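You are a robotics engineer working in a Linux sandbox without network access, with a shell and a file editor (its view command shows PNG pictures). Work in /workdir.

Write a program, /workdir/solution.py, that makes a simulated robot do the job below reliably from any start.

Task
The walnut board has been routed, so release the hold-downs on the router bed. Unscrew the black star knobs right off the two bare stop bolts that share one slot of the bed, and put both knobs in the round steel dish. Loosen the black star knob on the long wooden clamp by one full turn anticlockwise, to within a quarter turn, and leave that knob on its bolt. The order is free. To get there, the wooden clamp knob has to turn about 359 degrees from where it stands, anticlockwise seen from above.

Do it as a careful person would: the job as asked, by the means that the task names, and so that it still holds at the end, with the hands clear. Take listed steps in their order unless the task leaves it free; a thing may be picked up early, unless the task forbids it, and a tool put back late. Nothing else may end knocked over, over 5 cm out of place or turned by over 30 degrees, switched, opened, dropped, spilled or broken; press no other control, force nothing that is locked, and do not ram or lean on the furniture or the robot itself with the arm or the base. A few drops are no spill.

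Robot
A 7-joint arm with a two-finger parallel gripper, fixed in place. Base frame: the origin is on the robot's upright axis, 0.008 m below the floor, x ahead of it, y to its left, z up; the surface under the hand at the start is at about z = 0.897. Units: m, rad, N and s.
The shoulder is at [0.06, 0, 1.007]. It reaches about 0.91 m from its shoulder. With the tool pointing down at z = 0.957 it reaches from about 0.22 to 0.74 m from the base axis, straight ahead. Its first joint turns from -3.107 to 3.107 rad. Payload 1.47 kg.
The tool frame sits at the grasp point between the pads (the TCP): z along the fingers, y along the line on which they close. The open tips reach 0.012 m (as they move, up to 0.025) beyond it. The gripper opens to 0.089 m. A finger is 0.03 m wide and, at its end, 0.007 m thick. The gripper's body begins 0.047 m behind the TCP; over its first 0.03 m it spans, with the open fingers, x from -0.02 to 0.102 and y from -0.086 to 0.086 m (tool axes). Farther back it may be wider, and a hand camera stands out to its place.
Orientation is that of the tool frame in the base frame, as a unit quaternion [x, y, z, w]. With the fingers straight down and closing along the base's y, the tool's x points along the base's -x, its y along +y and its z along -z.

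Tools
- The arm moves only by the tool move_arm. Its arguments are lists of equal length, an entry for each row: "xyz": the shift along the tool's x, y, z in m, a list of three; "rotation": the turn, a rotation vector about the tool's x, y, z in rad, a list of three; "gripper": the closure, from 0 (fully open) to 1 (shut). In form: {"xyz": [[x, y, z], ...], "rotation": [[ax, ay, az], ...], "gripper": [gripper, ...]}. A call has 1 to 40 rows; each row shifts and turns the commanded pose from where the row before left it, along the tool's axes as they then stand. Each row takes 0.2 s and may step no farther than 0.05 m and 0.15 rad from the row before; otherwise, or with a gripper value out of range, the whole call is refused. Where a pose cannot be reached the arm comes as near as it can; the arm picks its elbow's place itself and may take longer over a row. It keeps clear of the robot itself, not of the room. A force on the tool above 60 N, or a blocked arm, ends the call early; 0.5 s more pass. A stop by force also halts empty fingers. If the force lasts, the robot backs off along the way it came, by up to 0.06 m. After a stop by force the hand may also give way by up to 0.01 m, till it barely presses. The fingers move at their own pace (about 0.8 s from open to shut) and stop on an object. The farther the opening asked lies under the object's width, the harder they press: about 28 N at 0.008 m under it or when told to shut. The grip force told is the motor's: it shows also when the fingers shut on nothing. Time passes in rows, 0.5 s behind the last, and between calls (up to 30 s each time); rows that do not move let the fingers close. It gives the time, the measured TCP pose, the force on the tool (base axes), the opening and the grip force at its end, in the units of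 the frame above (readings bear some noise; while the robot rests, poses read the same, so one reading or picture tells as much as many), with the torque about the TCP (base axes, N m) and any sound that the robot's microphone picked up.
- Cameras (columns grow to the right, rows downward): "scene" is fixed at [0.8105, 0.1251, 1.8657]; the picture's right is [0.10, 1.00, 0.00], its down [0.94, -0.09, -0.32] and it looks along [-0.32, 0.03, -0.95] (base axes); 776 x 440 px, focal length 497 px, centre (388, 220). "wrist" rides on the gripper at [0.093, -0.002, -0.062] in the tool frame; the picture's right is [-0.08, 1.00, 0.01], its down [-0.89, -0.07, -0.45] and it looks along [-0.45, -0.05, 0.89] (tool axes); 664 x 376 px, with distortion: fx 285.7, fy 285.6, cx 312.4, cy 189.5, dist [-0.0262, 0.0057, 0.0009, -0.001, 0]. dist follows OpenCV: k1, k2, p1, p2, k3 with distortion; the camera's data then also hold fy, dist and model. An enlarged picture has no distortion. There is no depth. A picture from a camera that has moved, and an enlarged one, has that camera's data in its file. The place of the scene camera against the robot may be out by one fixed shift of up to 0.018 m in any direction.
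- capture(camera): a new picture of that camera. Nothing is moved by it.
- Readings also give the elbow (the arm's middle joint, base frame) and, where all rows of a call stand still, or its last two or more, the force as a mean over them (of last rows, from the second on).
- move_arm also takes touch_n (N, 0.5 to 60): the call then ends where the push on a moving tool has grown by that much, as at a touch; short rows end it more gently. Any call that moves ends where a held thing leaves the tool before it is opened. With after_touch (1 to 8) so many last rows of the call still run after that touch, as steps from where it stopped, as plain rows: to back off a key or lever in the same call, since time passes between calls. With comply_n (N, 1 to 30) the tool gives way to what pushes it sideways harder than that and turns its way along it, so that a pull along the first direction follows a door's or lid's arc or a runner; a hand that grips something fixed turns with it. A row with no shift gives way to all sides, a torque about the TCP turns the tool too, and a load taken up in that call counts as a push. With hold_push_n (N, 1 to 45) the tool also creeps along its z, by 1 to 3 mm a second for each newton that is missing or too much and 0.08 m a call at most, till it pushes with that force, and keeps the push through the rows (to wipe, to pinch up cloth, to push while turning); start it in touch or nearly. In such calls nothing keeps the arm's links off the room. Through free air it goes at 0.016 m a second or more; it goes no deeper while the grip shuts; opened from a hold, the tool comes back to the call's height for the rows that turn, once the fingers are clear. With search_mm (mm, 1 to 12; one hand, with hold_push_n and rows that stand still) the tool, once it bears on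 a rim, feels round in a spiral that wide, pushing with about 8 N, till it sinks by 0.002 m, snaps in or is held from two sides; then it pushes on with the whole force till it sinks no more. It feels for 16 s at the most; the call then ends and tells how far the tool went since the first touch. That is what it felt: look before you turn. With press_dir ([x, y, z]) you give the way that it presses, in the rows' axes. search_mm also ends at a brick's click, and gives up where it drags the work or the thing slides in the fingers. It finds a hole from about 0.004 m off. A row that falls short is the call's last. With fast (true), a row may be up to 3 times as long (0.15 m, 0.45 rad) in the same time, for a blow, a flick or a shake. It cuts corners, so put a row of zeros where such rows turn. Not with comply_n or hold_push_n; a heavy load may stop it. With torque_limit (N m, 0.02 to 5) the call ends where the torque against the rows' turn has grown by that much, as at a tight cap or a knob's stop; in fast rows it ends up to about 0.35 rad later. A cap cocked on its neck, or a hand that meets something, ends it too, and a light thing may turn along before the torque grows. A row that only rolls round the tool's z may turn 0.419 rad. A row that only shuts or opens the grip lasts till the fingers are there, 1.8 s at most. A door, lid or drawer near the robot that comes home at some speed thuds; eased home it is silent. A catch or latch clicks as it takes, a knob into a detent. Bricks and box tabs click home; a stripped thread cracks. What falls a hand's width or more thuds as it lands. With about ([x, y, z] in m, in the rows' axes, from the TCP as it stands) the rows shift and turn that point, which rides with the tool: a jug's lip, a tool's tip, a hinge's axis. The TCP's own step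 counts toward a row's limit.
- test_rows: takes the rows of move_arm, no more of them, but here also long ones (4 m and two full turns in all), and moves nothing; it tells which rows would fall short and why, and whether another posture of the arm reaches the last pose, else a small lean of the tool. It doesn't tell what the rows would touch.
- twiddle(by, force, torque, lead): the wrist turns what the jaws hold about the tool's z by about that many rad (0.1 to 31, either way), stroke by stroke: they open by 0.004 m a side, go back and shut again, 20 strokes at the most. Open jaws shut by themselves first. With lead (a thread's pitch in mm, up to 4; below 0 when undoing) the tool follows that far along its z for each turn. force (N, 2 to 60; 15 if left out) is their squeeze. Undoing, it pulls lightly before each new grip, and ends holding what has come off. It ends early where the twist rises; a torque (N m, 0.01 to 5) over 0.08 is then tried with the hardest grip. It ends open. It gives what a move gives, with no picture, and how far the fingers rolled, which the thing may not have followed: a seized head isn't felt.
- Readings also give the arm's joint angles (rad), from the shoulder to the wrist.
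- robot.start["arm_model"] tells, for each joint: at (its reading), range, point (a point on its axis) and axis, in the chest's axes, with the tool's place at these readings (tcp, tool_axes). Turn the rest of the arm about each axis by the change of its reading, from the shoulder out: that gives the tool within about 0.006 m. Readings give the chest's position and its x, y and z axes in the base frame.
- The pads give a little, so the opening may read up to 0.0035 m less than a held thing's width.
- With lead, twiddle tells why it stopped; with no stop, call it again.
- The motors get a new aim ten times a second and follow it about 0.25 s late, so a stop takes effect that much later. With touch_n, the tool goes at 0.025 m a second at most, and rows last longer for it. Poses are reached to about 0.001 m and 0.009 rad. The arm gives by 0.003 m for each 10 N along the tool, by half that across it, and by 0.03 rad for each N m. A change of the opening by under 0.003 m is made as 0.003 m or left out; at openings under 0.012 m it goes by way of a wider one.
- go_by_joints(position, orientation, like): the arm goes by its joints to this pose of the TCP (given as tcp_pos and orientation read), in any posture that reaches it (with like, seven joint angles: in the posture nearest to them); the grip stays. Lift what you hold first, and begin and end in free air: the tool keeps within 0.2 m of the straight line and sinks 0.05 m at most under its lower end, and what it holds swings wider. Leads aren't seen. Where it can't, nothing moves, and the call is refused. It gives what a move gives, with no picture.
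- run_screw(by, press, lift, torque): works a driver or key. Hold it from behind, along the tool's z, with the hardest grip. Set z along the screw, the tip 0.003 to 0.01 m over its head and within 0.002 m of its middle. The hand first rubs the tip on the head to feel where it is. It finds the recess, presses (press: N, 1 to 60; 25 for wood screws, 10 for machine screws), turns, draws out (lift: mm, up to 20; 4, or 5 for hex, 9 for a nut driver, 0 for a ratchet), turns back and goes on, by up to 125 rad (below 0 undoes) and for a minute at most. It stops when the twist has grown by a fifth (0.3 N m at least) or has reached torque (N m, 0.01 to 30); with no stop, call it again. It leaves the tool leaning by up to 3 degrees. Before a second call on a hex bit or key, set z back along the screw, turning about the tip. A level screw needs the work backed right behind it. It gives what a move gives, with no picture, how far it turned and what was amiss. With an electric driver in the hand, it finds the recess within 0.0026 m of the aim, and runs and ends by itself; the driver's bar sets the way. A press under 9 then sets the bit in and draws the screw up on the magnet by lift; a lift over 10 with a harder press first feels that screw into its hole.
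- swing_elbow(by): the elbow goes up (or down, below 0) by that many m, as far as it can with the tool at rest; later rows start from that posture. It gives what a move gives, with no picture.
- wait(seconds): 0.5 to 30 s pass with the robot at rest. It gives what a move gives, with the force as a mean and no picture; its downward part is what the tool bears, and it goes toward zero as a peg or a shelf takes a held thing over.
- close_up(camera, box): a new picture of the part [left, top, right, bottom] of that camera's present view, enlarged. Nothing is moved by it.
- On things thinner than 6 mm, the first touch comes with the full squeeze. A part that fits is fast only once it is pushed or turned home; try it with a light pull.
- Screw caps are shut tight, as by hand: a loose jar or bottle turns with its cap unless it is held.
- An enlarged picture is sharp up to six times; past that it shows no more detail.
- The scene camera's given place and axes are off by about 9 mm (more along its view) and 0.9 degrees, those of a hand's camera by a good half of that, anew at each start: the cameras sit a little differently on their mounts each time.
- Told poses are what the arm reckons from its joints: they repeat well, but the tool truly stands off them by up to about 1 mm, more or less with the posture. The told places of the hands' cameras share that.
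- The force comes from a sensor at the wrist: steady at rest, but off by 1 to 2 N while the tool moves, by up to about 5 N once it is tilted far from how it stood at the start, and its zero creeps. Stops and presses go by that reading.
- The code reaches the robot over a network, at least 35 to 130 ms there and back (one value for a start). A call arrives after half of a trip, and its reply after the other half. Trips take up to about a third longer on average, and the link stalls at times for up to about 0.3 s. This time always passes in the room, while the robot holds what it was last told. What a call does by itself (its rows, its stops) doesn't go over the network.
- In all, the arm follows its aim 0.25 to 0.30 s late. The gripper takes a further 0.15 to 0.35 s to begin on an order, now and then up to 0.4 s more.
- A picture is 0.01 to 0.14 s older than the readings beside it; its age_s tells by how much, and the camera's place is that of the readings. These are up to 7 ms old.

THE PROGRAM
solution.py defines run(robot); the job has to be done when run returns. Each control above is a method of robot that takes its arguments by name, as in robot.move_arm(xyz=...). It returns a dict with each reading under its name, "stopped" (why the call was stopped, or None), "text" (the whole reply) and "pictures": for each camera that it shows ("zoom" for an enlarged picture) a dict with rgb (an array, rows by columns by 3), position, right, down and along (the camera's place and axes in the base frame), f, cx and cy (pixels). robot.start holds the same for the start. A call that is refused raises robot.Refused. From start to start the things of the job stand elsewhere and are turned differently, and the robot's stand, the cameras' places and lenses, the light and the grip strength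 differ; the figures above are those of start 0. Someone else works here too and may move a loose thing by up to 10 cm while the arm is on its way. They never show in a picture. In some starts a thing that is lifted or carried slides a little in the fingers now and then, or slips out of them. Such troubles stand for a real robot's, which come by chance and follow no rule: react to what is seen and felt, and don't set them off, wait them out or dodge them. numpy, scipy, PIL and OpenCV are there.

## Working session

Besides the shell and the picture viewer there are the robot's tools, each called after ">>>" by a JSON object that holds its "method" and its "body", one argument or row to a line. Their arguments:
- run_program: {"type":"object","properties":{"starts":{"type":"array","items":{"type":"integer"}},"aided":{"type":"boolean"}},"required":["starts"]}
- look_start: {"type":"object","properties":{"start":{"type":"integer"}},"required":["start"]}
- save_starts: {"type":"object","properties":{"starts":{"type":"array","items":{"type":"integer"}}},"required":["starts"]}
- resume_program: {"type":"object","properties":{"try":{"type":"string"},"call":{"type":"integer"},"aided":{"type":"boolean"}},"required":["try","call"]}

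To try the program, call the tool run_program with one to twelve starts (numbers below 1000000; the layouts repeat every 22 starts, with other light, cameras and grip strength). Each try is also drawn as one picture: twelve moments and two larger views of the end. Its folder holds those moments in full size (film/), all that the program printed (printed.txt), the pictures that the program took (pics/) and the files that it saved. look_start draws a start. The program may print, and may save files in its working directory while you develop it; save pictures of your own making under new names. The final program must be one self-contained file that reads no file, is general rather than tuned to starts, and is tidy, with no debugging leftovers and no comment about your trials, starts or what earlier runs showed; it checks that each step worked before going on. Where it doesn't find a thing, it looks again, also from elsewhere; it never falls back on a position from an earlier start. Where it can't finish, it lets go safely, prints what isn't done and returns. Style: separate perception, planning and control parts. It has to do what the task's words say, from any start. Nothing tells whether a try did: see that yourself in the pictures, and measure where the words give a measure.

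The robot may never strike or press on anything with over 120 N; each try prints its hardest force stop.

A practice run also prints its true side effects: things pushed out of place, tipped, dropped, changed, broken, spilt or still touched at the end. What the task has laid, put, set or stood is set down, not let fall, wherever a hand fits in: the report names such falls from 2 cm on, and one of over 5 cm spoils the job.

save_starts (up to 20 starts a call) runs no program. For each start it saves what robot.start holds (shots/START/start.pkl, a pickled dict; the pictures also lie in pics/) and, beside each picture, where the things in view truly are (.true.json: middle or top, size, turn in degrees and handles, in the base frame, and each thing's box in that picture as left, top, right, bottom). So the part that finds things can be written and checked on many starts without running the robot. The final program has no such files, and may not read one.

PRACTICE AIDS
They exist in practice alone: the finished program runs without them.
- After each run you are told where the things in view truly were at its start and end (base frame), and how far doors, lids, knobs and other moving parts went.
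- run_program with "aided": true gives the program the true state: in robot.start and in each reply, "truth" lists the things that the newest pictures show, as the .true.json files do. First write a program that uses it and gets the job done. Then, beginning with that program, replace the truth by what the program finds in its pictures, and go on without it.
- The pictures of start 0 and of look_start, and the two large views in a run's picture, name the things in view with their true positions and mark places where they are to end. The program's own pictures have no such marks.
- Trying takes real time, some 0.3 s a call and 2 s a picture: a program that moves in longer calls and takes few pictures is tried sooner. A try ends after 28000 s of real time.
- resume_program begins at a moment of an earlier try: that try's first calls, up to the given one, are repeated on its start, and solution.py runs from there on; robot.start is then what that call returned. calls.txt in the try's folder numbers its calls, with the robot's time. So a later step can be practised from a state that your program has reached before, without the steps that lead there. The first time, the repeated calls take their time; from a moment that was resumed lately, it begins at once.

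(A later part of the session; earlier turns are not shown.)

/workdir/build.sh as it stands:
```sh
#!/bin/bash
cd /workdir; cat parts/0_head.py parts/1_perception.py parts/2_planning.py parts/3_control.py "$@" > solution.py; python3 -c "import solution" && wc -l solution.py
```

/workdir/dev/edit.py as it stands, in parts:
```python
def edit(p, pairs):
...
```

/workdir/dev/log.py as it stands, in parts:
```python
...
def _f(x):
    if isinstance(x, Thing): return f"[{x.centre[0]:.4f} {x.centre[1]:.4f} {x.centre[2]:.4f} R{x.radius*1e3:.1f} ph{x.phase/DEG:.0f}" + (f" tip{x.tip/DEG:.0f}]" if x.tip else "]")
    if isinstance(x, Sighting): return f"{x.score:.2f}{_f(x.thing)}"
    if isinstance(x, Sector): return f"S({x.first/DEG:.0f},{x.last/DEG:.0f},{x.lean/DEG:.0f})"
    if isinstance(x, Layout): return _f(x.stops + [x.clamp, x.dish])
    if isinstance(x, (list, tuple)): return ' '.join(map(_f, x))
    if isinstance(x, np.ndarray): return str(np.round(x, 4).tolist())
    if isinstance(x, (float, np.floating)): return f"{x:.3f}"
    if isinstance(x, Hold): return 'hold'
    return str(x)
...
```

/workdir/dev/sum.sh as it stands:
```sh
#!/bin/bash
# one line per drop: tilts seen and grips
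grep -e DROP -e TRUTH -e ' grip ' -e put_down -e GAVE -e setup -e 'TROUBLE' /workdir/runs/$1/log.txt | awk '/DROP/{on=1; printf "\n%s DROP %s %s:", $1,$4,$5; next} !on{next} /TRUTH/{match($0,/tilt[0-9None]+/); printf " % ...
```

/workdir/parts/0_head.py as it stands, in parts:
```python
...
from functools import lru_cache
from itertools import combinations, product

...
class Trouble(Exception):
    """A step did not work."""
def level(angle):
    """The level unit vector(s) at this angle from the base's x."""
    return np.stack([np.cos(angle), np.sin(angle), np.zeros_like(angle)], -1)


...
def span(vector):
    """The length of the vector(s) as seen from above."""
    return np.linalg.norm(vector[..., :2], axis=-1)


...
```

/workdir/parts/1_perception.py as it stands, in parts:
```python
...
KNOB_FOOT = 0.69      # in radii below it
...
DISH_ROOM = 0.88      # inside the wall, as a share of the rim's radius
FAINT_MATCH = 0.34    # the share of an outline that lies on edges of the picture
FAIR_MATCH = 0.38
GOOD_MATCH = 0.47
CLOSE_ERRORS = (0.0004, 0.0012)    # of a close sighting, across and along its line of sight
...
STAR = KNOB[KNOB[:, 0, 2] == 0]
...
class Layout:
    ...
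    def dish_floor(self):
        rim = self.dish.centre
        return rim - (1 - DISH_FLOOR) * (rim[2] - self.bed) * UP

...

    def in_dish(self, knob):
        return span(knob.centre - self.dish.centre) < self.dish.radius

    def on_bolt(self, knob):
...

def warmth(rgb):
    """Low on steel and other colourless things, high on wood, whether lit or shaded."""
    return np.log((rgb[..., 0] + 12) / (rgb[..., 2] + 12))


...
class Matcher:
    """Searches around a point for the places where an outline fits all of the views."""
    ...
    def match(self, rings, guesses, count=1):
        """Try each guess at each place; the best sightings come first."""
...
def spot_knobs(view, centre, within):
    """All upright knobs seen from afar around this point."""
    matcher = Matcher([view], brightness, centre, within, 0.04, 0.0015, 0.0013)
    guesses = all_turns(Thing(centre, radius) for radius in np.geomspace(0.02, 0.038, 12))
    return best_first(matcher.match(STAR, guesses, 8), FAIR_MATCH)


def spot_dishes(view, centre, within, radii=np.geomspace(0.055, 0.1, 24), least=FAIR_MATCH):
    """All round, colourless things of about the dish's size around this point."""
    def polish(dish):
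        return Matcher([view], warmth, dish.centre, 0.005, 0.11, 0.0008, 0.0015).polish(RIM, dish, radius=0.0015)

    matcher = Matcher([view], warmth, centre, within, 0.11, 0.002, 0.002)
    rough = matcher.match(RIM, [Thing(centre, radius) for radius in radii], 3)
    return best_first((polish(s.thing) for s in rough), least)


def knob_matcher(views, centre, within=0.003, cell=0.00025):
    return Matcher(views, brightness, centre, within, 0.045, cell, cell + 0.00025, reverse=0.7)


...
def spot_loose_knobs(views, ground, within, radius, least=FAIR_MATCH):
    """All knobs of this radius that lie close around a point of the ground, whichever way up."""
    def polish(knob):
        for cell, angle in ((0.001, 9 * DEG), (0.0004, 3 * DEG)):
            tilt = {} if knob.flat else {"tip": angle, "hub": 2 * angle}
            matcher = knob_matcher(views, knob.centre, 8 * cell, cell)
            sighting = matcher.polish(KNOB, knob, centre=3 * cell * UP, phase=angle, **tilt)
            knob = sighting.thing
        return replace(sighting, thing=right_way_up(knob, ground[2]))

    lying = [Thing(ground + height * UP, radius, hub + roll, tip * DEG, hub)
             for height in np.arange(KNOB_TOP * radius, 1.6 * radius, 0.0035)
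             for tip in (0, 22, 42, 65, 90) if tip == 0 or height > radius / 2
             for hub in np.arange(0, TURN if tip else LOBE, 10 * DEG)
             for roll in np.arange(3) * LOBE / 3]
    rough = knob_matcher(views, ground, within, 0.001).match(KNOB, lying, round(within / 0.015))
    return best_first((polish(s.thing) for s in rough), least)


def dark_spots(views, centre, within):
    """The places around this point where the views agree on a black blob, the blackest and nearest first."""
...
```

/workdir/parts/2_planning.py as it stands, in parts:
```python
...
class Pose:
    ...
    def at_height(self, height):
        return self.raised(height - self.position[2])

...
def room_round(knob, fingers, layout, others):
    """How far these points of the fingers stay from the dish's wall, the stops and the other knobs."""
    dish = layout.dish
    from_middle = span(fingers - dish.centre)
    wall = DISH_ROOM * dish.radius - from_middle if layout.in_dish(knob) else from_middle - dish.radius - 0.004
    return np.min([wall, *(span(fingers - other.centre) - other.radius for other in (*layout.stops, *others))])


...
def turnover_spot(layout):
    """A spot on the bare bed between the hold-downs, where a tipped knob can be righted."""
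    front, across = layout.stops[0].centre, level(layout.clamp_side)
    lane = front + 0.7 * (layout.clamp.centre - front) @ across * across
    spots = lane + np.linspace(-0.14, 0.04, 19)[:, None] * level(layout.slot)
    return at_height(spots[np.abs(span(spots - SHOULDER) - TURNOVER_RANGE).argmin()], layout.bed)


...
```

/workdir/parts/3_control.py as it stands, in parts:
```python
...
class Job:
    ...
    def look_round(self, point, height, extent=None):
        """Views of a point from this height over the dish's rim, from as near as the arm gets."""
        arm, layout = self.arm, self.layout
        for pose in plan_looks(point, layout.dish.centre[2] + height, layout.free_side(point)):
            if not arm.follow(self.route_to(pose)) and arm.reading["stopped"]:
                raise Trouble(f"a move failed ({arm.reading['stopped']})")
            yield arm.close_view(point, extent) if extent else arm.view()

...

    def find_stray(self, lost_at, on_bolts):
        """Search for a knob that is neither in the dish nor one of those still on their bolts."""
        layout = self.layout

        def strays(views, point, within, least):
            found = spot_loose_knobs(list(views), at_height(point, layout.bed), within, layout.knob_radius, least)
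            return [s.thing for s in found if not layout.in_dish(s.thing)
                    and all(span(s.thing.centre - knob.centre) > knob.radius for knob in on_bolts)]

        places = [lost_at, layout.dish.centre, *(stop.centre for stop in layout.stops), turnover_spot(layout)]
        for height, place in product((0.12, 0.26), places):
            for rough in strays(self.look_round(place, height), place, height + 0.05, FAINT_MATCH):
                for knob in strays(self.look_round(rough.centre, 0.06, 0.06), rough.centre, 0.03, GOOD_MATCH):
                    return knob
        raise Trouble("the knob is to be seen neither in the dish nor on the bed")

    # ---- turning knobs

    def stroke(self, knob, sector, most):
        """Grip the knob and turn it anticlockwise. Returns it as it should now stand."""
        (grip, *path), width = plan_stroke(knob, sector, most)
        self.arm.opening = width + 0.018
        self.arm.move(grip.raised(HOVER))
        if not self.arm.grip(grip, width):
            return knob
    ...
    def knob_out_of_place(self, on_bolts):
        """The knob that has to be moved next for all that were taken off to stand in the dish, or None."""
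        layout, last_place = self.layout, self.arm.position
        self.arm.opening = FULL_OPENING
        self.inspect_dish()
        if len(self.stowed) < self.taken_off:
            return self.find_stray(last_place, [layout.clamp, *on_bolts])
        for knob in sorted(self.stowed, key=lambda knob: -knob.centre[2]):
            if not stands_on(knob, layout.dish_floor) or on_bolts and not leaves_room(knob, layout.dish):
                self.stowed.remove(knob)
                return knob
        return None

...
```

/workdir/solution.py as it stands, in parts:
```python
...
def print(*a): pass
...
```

```bash
cd /workdir; cat > /tmp/e6.py <<'EOF'
exec(open('dev/edit.py').read())
edit('parts/1_perception.py', [
('''FAINT_MATCH = 0.34    # the share of an outline that lies on edges of the picture
FAIR_MATCH = 0.38
''', '''FAINT_MATCH = 0.38    # the share of an outline that lies on edges of the picture
FAIR_MATCH = 0.41
'''),
('matcher.match(STAR, guesses, 8), FAIR_MATCH)', 'matcher.match(STAR, guesses, 8), FAINT_MATCH)'),
('np.geomspace(0.055, 0.1, 24), least=FAIR_MATCH)', 'np.geomspace(0.055, 0.1, 24), least=FAINT_MATCH)'),
('''def warmth(rgb):''', '''def shading(rgb):
    """Like brightness, but it also brings out black plastic against dark steel."""
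    return 0.35 * np.log(rgb.mean(-1) + 10)


def warmth(rgb):'''),
('''def knob_matcher(views, centre, within=0.003, cell=0.00025):
    return Matcher(views, brightness, centre,''', '''def knob_matcher(views, centre, within=0.003, cell=0.00025, feature=brightness):
    return Matcher(views, feature, centre,'''),
('knob_matcher(views, knob.centre, 8 * cell, cell)', 'knob_matcher(views, knob.centre, 8 * cell, cell, shading)'),
('knob_matcher(views, ground, within, 0.001)', 'knob_matcher(views, ground, within, 0.001, shading)'),
('''    def in_dish(self, knob):
        return span(knob.centre - self.dish.centre) < self.dish.radius
''', '''    def across(self, point):
        """How far a point lies from the stops' slot, toward the clamp."""
        return (point - self.stops[0].centre) @ level(self.clamp_side)

    def in_dish(self, point):
        return span(point - self.dish.centre) < self.dish.radius

    def ground_under(self, point):
        return at_height(point, self.dish_floor[2] if self.in_dish(point) else self.bed)
'''),
])
edit('parts/2_planning.py', [
('''    wall = DISH_ROOM * dish.radius - from_middle if layout.in_dish(knob) else from_middle - dish.radius - 0.004
''', '''    wall = DISH_ROOM * dish.radius - from_middle if layout.in_dish(knob.centre) else from_middle - dish.radius - 0.004
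'''),
('''    front, across = layout.stops[0].centre, level(layout.clamp_side)
    lane = front + 0.7 * (layout.clamp.centre - front) @ across * across
''', '''    lane = layout.stops[0].centre + 0.7 * layout.across(layout.clamp.centre) * level(layout.clamp_side)
'''),
])
edit('parts/0_head.py', [('import combinations, product', 'import combinations, islice, product')])
edit('parts/3_control.py', [
(('    def find_stray(', '    # ---- turning knobs'), '''    def find_stray(self, lost_at, known):
        """Search the bed short of the clamp, and the dish once more, for a knob other than the known ones."""
        layout, radius = self.layout, self.layout.knob_radius

        def possible(point):
            apart = all(span(point - knob.centre) > 1.2 * radius for knob in known)
            return apart and layout.across(point) < layout.across(layout.clamp.centre) - radius

        def best_near(views, point, least):
            found = spot_loose_knobs(list(views), layout.ground_under(point), 0.025, radius, least)
            return next((s.thing for s in found if possible(s.thing.centre)), None)

        places = [lost_at, layout.dish.centre, *(stop.centre for stop in layout.stops), turnover_spot(layout)]
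        for height, place in product((0.12, 0.26), places):
            views = list(self.look_round(place, height))
            spots = dark_spots(views, at_height(place, layout.bed + KNOB_FOOT * radius), height + 0.05)
            for spot in islice(filter(possible, spots), 3):
                rough = best_near(views, spot, FAINT_MATCH)
                knob = rough and best_near(self.look_round(rough.centre, 0.06, 0.06), rough.centre, FAIR_MATCH)
                if knob:
                    return knob
        raise Trouble("the knob is to be seen neither in the dish nor on the bed")

'''),
('''            return self.find_stray(last_place, [layout.clamp, *on_bolts])
''', '''            stray = self.find_stray(last_place, on_bolts + self.stowed)
            if not layout.in_dish(stray.centre):
                return stray
            self.stowed.append(stray)
'''),
])
EOF
python3 /tmp/e6.py; sed -i 's/f" tip{x.tip\/DEG:.0f}\]"/f" tip{x.tip\/DEG:.0f} hub{x.hub\/DEG:.0f}]"/' dev/log.py; ./build.sh dev/log.py dev/drop.py; awk 'length>120 {print FILENAME": "FNR}' parts/*.py; dev/show.sh 028_start19 1120 1445 | grep -v -e spot_loose | sed -E 's/ knob d.*//; s/ T-?0\.[0-9]+//' | cut -c1-150
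```

```text
1284 solution.py
1126 knob_out_of_place [0.4896 -0.0619 0.8323 ph206 tip180] 
1126 TRUTH
1140 grip True [0.4883, -0.0617, 0.8516] h80 l0 w0.0475 0.0486
1146 follow False p[0.5144, 0.1693, 0.9086]  h38 l0 F[-1.1, -0.6, 0.6] w0.036/0.0355 ff0.2  stopped in row 13: the held thing left the tool
1146 turn_over TROUBLE a move failed (stopped in row 13: the held thing left the tool
1194 knob_out_of_place [0.5735 0.1426 0.8191 ph220 tip180] 
1194 TRUTH front  [0.575, 0.144, 0.826] tilt180 yaw-137.0
1207 grip True [0.5721, 0.1425, 0.8383] h-86 l0 w0.0475 0.0486
1219 follow False p[0.4534, 0.2305, 0.8377]  h26 l0 F[-1.2, -0.5, 0.8] w0.0486/0.0355 ff27.7  stopped in row 26: touch
1223 put_down True [0.4536, 0.2308, 0.8388] h26 l0
1272 knob_out_of_place [0.4534 0.2343 0.8191 ph190 tip180] 
1272 TRUTH
1289 grip True [0.4522, 0.22, 0.8518] h86 l60 w0.0181 0.0178
1295 follow False p[0.483, 0.2468, 0.9095]  h26 l-16 F[-1.0, -0.6, 0.9] w0.0053/0.0061 ff0.2  stopped in row 17: the held thing left the tool
1295 turn_over TROUBLE a move failed (stopped in row 17: the held thing left the tool
1345 knob_out_of_place [0.4556 0.2366 0.8193 ph204 tip180] 
1345 TRUTH
1361 grip True [0.4544, 0.2223, 0.8521] h86 l60 w0.0181 0.0185
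1366 follow False p[0.4708, 0.2365, 0.9089]  h51 l8 F[-1.7, -0.6, 0.3] w0.0053/0.0061 ff0.1  stopped in row 11: the held thing left the tool
1366 turn_over TROUBLE a move failed (stopped in row 11: the held thing left the tool
1417 knob_out_of_place [0.4606 0.2191 0.8186 ph184 tip180] 
1417 TRUTH front  [0.461, 0.221, 0.826] tilt180 yaw-102.0
1434 grip True [0.4595, 0.2048, 0.8513] h86 l60 w0.0181 0.0185
1438 follow False p[0.4599, 0.2052, 0.9092]  h86 l41 F[-1.5, -0.8, 0.8] w0.0056/0.0061 ff0.1  stopped in row 4: the held thing left the tool
1438 turn_over TROUBLE a move failed (stopped in row 4: the held thing left the tool
```

>>> {"method": "run_program", "body": {
  "starts": [12,19,8],
  "aided": true
}}

```text
start 12: the program ran to its end; ended at 2730 s after 1035 calls; force stops 0; side effects: none; picture: runs/029_start12/film.png
truly, at the start (base frame, m): front stop bolt middle [0.434, 0.046, 0.835], slid to -0.4384 (shut -0.446, open 0.932); knob dish middle [0.298, -0.127, 0.85], turned 48.0 degrees; rear stop bolt middle [0.568, 0.055, 0.835], slid to -0.604 (shut -0.746, open 0.632); wooden clamp knob middle [0.574, 0.352, 0.889], turned to -128.0 degrees (shut -180.0, open 1800.0); secondary mouse button middle [0.22, 0.344, 0.849], slid to -0.0 (shut 0.0, open 0.001); scroll wheel middle [0.227, 0.354, 0.849], turned to 0.0 degrees (shut 0.0, open 360.0); primary mouse button middle [0.233, 0.365, 0.849], slid to -0.0 (shut 0.0, open 0.001); front stop knob middle [0.434, 0.047, 0.854], turned -86.0 degrees; jog wheel middle [0.447, 0.406, 0.876], turned to 0.0 degrees (shut 0.0, open 360.0); computer mouse middle [0.204, 0.368, 0.845], turned -30.0 degrees; step selector dial middle [0.511, 0.399, 0.876], turned to 0.0 degrees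 (shut -35.0, open 35.0); axis selector dial middle [0.506, 0.431, 0.876], turned to -15.0 degrees (shut -45.0, open 45.0); jog pendant middle [0.5, 0.414, 0.847], turned -81.0 degrees; emergency stop button middle [0.551, 0.422, 0.884], slid to 0.0 (shut 0.0, open 0.004); rear stop knob middle [0.569, 0.054, 0.854], turned -86.0 degrees; wooden clamp arm middle [0.599, 0.351, 0.845], turned to 0.0 degrees (shut 0.0, open 80.0)
truly, at the end (base frame, m): front stop bolt middle [0.435, 0.046, 0.835], slid to -0.4378 (shut -0.446, open 0.932); knob dish middle [0.293, -0.134, 0.85], turned 45.0 degrees; wooden clamp knob middle [0.574, 0.352, 0.889], turned to -128.0 degrees (shut -180.0, open 1800.0); front stop knob middle [0.312, -0.112, 0.855], turned 143.0 degrees; mineral spirits middle [0.49, -0.169, 0.946], turned 50.0 degrees; lid middle [0.49, -0.169, 1.058], turned 50.0 degrees; rear stop knob middle [0.569, 0.054, 0.854], turned -86.0 degrees; seat slat middle [0.606, -0.289, 0.834], turned 9.0 degrees; seat slat middle [0.575, -0.355, 0.834], turned 2.0 degrees; seat slat middle [0.578, -0.358, 0.845], turned 5.0 degrees; eraser middle [0.675, -0.173, 0.833], turned -137.0 degrees; spiral bit middle [0.438, -0.497, 0.835], turned -138.0 degrees
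truly, parts that move: front stop bolt slides from -446 (shut) to 932 (open) mm: -438.4 at the start, -440.2 to -437.5 on the way, -437.8 at the end; rear stop bolt slides from -746 (shut) to 632 (open) mm: -604 at the start, -604 to -604 on the way, -604 at the end; wooden clamp knob turns from -180 (shut) to 1800 (open) degrees: -128 at the start, -128 to -128 on the way, -128 at the end; secondary mouse button slides from 0 (shut) to 1 (open) mm: -0 at the start, -0 to -0 on the way, -0 at the end; scroll wheel turns from 0 (shut) to 360 (open) degrees: 0 at the start, 0 to 0 on the way, 0 at the end; primary mouse button slides from 0 (shut) to 1 (open) mm: -0 at the start, -0 to -0 on the way, -0 at the end; jog wheel turns from 0 (shut) to 360 (open) degrees: 0 at the start, 0 to 0 on the way, 0 at the end; step selector dial turns from -35 (shut) to 35 (open) degrees: 0 at the start, 0 to 0 on the way, 0 at the end

start 19: the program ran to its end; ended at 3480 s after 1314 calls; force stops 0; side effects: none; picture: runs/029_start19/film.png
truly, at the start (base frame, m): front stop bolt middle [0.59, 0.089, 0.822], slid to -0.43 (shut -0.438, open 0.915); knob dish middle [0.488, -0.075, 0.834], turned 87.0 degrees; wooden clamp knob middle [0.52, 0.412, 0.874], turned to -128.3 degrees (shut -180.0, open 1800.0); jog wheel middle [0.389, 0.38, 0.861], turned to 0.0 degrees (shut 0.0, open 360.0); axis selector dial middle [0.42, 0.434, 0.861], turned to -15.0 degrees (shut -45.0, open 45.0); step selector dial middle [0.443, 0.412, 0.861], turned to 0.0 degrees (shut -35.0, open 35.0); emergency stop button middle [0.461, 0.453, 0.869], slid to 0.0 (shut 0.0, open 0.004); jog pendant middle [0.426, 0.417, 0.833], turned -44.0 degrees; brass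 setting block middle [0.38, 0.491, 0.824], turned -49.0 degrees; primary mouse button middle [0.276, 0.256, 0.835], slid to -0.0 (shut 0.0, open 0.001); computer mouse middle [0.252, 0.272, 0.831], turned -58.0 degrees; scroll wheel middle [0.265, 0.25, 0.835], turned to 0.0 degrees (shut 0.0, open 360.0); secondary mouse button middle [0.255, 0.244, 0.835], slid to -0.0 (shut 0.0, open 0.001); wooden clamp arm middle [0.541, 0.426, 0.831], turned to 0.0 degrees (shut 0.0, open 80.0); lid middle [0.683, 0.636, 1.039], turned -68.0 degrees; pendant cord middle [0.264, 0.439, 0.683]
truly, at the end (base frame, m): front stop bolt middle [0.591, 0.09, 0.822], slid to -0.4293 (shut -0.438, open 0.915); knob dish middle [0.488, -0.075, 0.834], turned 87.0 degrees; wooden clamp knob middle [0.52, 0.412, 0.874], turned to -128.3 degrees (shut -180.0, open 1800.0); front stop knob middle [0.495, -0.045, 0.84], turned -17.0 degrees; glue bottle middle [0.704, -0.093, 0.898], turned -40.0 degrees; brush cup middle [0.628, -0.251, 0.862], turned 44.0 degrees; rear stop knob middle [0.691, 0.175, 0.84], turned -49.0 degrees; primary mouse button middle [0.276, 0.256, 0.835], slid to -0.0 (shut 0.0, open 0.001); secondary mouse button middle [0.255, 0.244, 0.835], slid to -0.0 (shut 0.0, open 0.001); computer mouse middle [0.252, 0.272, 0.831], turned -58.0 degrees
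truly, parts that move: front stop bolt slides from -438 (shut) to 915 (open) mm: -430 at the start, -431.5 to -428.4 on the way, -429.3 at the end; wooden clamp knob turns from -180 (shut) to 1800 (open) degrees: -128.3 at the start, -128.3 to -128.3 on the way, -128.3 at the end; jog wheel turns from 0 (shut) to 360 (open) degrees: 0 at the start, 0 to 0 on the way, 0 at the end; axis selector dial turns from -45 (shut) to 45 (open) degrees: -15 at the start, -15 to -15 on the way, -15 at the end; step selector dial turns from -35 (shut) to 35 (open) degrees: 0 at the start, 0 to 0 on the way, 0 at the end; emergency stop button slides from 0 (shut) to 4 (open) mm: 0 at the start, 0 to 0 on the way, 0 at the end; primary mouse button slides from 0 (shut) to 1 (open) mm: -0 at the start, -0 to -0 on the way, -0 at the end; scroll wheel turns from 0 (shut) to 360 (open) degrees: 0 at the start, 0 to 0 on the way, 0 at the end

start 8: the program ran to its end; ended at 2248 s after 760 calls; force stops 0; side effects: none; picture: runs/029_start8/film.png
truly, at the start (base frame, m): front stop bolt middle [0.492, 0.247, 0.861], slid to -0.45 (shut -0.458, open 0.957); knob dish middle [0.517, 0.075, 0.876], turned 9.0 degrees; rear stop bolt middle [0.592, 0.341, 0.861], slid to -0.62 (shut -0.766, open 0.649); wooden clamp knob middle [0.403, 0.581, 0.916], turned to -128.4 degrees (shut -180.0, open 1800.0); front stop knob middle [0.491, 0.248, 0.88], turned -47.0 degrees; rear stop knob middle [0.593, 0.341, 0.88], turned -47.0 degrees; wooden clamp washer middle [0.403, 0.581, 0.882], slid to -0.0005 (shut -0.002, open 0.008)
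truly, at the end (base frame, m): front stop bolt middle [0.492, 0.247, 0.861], slid to -0.4498 (shut -0.458, open 0.957); knob dish middle [0.514, 0.068, 0.876], turned 10.0 degrees; wooden clamp knob middle [0.403, 0.581, 0.916], turned to -128.4 degrees (shut -180.0, open 1800.0); front stop knob middle [0.507, 0.095, 0.881], turned 83.0 degrees; brush cup middle [0.613, -0.176, 0.903], turned -93.0 degrees; seat slat middle [0.773, 0.051, 0.859], turned 56.0 degrees; rear stop knob middle [0.593, 0.341, 0.88], turned -47.0 degrees; seat slat middle [0.886, 0.027, 0.859], turned 59.0 degrees; seat slat middle [0.89, 0.028, 0.871], turned 62.0 degrees; spiral bit middle [0.85, -0.164, 0.859], turned 76.0 degrees; eraser middle [0.889, 0.274, 0.859], turned -35.0 degrees
truly, parts that move: front stop bolt slides from -458 (shut) to 957 (open) mm: -450 at the start, -451.2 to -449.2 on the way, -449.8 at the end; rear stop bolt slides from -766 (shut) to 649 (open) mm: -620 at the start, -620 to -620 on the way, -620 at the end; wooden clamp knob turns from -180 (shut) to 1800 (open) degrees: -128.4 at the start, -128.4 to -128.4 on the way, -128.4 at the end; wooden clamp washer slides from -2 (shut) to 8 (open) mm: -0.5 at the start, -0.5 to -0.5 on the way, -0.5 at the end; jog wheel turns from 0 (shut) to 360 (open) degrees: 0 at the start, 0 to 0 on the way, 0 at the end; step selector dial turns from -35 (shut) to 35 (open) degrees: 0 at the start, 0 to 0 on the way, 0 at the end; wooden clamp arm turns from 0 (shut) to 80 (open) degrees: 0 at the start, 0 to 0 on the way, 0 at the end; emergency stop button slides from 0 (shut) to 4 (open) mm: 0 at the start, 0 to 0 on the way, 0 at the end
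```

```bash
cd /workdir; for r in 029_start12 029_start19 029_start8; do dev/sum.sh $r; done
```

```text
293 DROP 0.450 90: gT tilt51 gT pT tilt36 gT pT tilt0 gT <611 stow>  gT pT tilt180 gT <794 turn_over> tilt0 gT pT tilt0
902 DROP 0.900 90: gT tilt40 gT <988 put_down> <988 turn_over> tilt0 gT pT tilt0
1094 DROP -0.004 0: gT tilt90 gT pT tilt90 gT pT tilt35 gT pT tilt0 gT <1447 stow> tilt40 gT pT tilt0 gT pT tilt0
1638 DROP 0.006 0: gT tilt180 gT pT tilt180 gT pT tilt90 gT pT tilt0 gT pT tilt0
2046 DROP -0.012 0: gT tilt16
2084 DROP 0.014 0: gT tilt36 gT pT tilt0 gT pT tilt0
2310 DROP 0.550 80: gT tilt90 gF <2424 take> tilt90 gT pT tilt36 gT pT tilt0 gT pT tilt0

303 DROP 0.450 90: gT tilt40 gT pT tilt0 gT pT tilt0
538 DROP 0.900 90: gT <564 setup> tilt36 gT pT tilt0 gT pT tilt0
726 DROP -0.004 0: gT tilt90 gT pT tilt36 gT pT tilt0 gT <1030 stow> tilt180 gT <1115 turn_over>  gT <1204 turn_over> tilt180 gT pT tilt180 gT pT tilt90 gT pT tilt0 gT pT tilt0
1573 DROP 0.006 0: gT tilt180 gT pT  gT <1781 turn_over> tilt0 gT <1866 stow> tilt40 gT pF <1956 turn_over>  gT pT tilt180 gT pT tilt90 gT pT tilt36 gT pT tilt0 gT pT tilt0
2429 DROP -0.012 0: gT tilt180 gT <2499 turn_over> tilt180 gT <2542 turn_over> tilt36 gT pT tilt0 gT pT tilt0
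2752 DROP 0.014 0: gT  gT pT  gT pT tilt90 gT pT tilt0 gT pT tilt0
3209 DROP 0.550 80: gT tilt40 gT pT tilt0 gT pT tilt0

291 DROP 0.450 90: gT tilt180 gT pT tilt180 gT pT tilt90 gT pT tilt0 gT pT tilt0
835 DROP 0.900 90: gT tilt0
888 DROP -0.004 0: gT tilt21 gT pT tilt0 gT pT tilt0
1109 DROP 0.006 0: gT tilt0 gT pT tilt0
1239 DROP -0.012 0: gT tilt36 gT pT tilt0 gT pT tilt0
1421 DROP 0.014 0: gT tilt90 gT pT tilt40 gT pT tilt0 gT pT tilt0
1814 DROP 0.550 80: gT  gT pT tilt180 gT pT tilt90 gT pT tilt0 gT pT tilt0
```

```bash
cd /workdir; mkdir -p old/v5; cp parts/*.py old/v5/; ./build.sh; python3 -m pyflakes solution.py 2>&1 | head; python3 - <<'EOF'
import re,ast
s=open('/workdir/solution.py').read()
names={n.name for n in ast.walk(ast.parse(s)) if isinstance(n,(ast.FunctionDef,ast.ClassDef))}|set(re.findall(r'^([A-Z_]+) =',s,re.M))
print('used once:',[n for n in names if len(re.findall(r'\b'+n+r'\b',s))<2])
print([l for l in s.split('\n') if re.search(r'truth|open\(|trial|debug|_log',l)])
EOF
sed -n '/def knob_out_of_place/,$p' solution.py
```

```text
1207 solution.py
python3.13: No module named pyflakes
used once: ['run']
[]
    def knob_out_of_place(self, on_bolts):
        """The knob that has to be moved next for all that were taken off to stand in the dish, or None."""
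        layout, last_place = self.layout, self.arm.position
        self.arm.opening = FULL_OPENING
        self.inspect_dish()
        if len(self.stowed) < self.taken_off:
            stray = self.find_stray(last_place, on_bolts + self.stowed)
            if not layout.in_dish(stray.centre):
                return stray
            self.stowed.append(stray)
        for knob in sorted(self.stowed, key=lambda knob: -knob.centre[2]):
            if not stands_on(knob, layout.dish_floor) or on_bolts and not leaves_room(knob, layout.dish):
                self.stowed.remove(knob)
                return knob
        return None

    def clear_stop(self, index):
        """Bring the knob of a stop bolt into the dish, fetching and righting it if it goes astray."""
        if index == 0:
            self.inspect_dish()
        self.taken_off = len(self.stowed) + 1
        self.tidy(self.layout.stops[index], self.layout.stops[index + 1:])

    def tidy(self, knob, on_bolts):
        """Move this knob, and then any that is seen to be out of place, until none is."""
        for moves_left in range(16, 0, -1):
            try:
                hold = self.take(knob)
                (self.turn_over if knob.tip > 15 * DEG and moves_left > 2 else self.stow)(hold)
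            except Trouble as trouble:
                print(f"Looking for the knob again: {trouble}.")
                self.let_go()
            knob = self.knob_out_of_place(on_bolts)
            if knob is None:
                return
        raise Trouble("the knob did not end up standing in the dish")


def run(robot):
    job = Job(robot)

    def attempt(what, *steps):
        try:
            for step in steps:
                step()
            return True
        except (Trouble, robot.Refused) as trouble:
            print(f"Not done: {what}: {trouble}.")
            job.let_go()
            return False

    if attempt("releasing any of the hold-downs", job.survey, job.calibrate):
        done = [attempt("loosening the clamp's knob by one turn", job.loosen_clamp),
                attempt("putting the first stop knob in the dish", lambda: job.clear_stop(0)),
                attempt("putting the second stop knob in the dish", lambda: job.clear_stop(1))]
        job.let_go()
        if all(done):
            print("Done: the clamp is loosened by one turn and both stop knobs are in the dish.")
```

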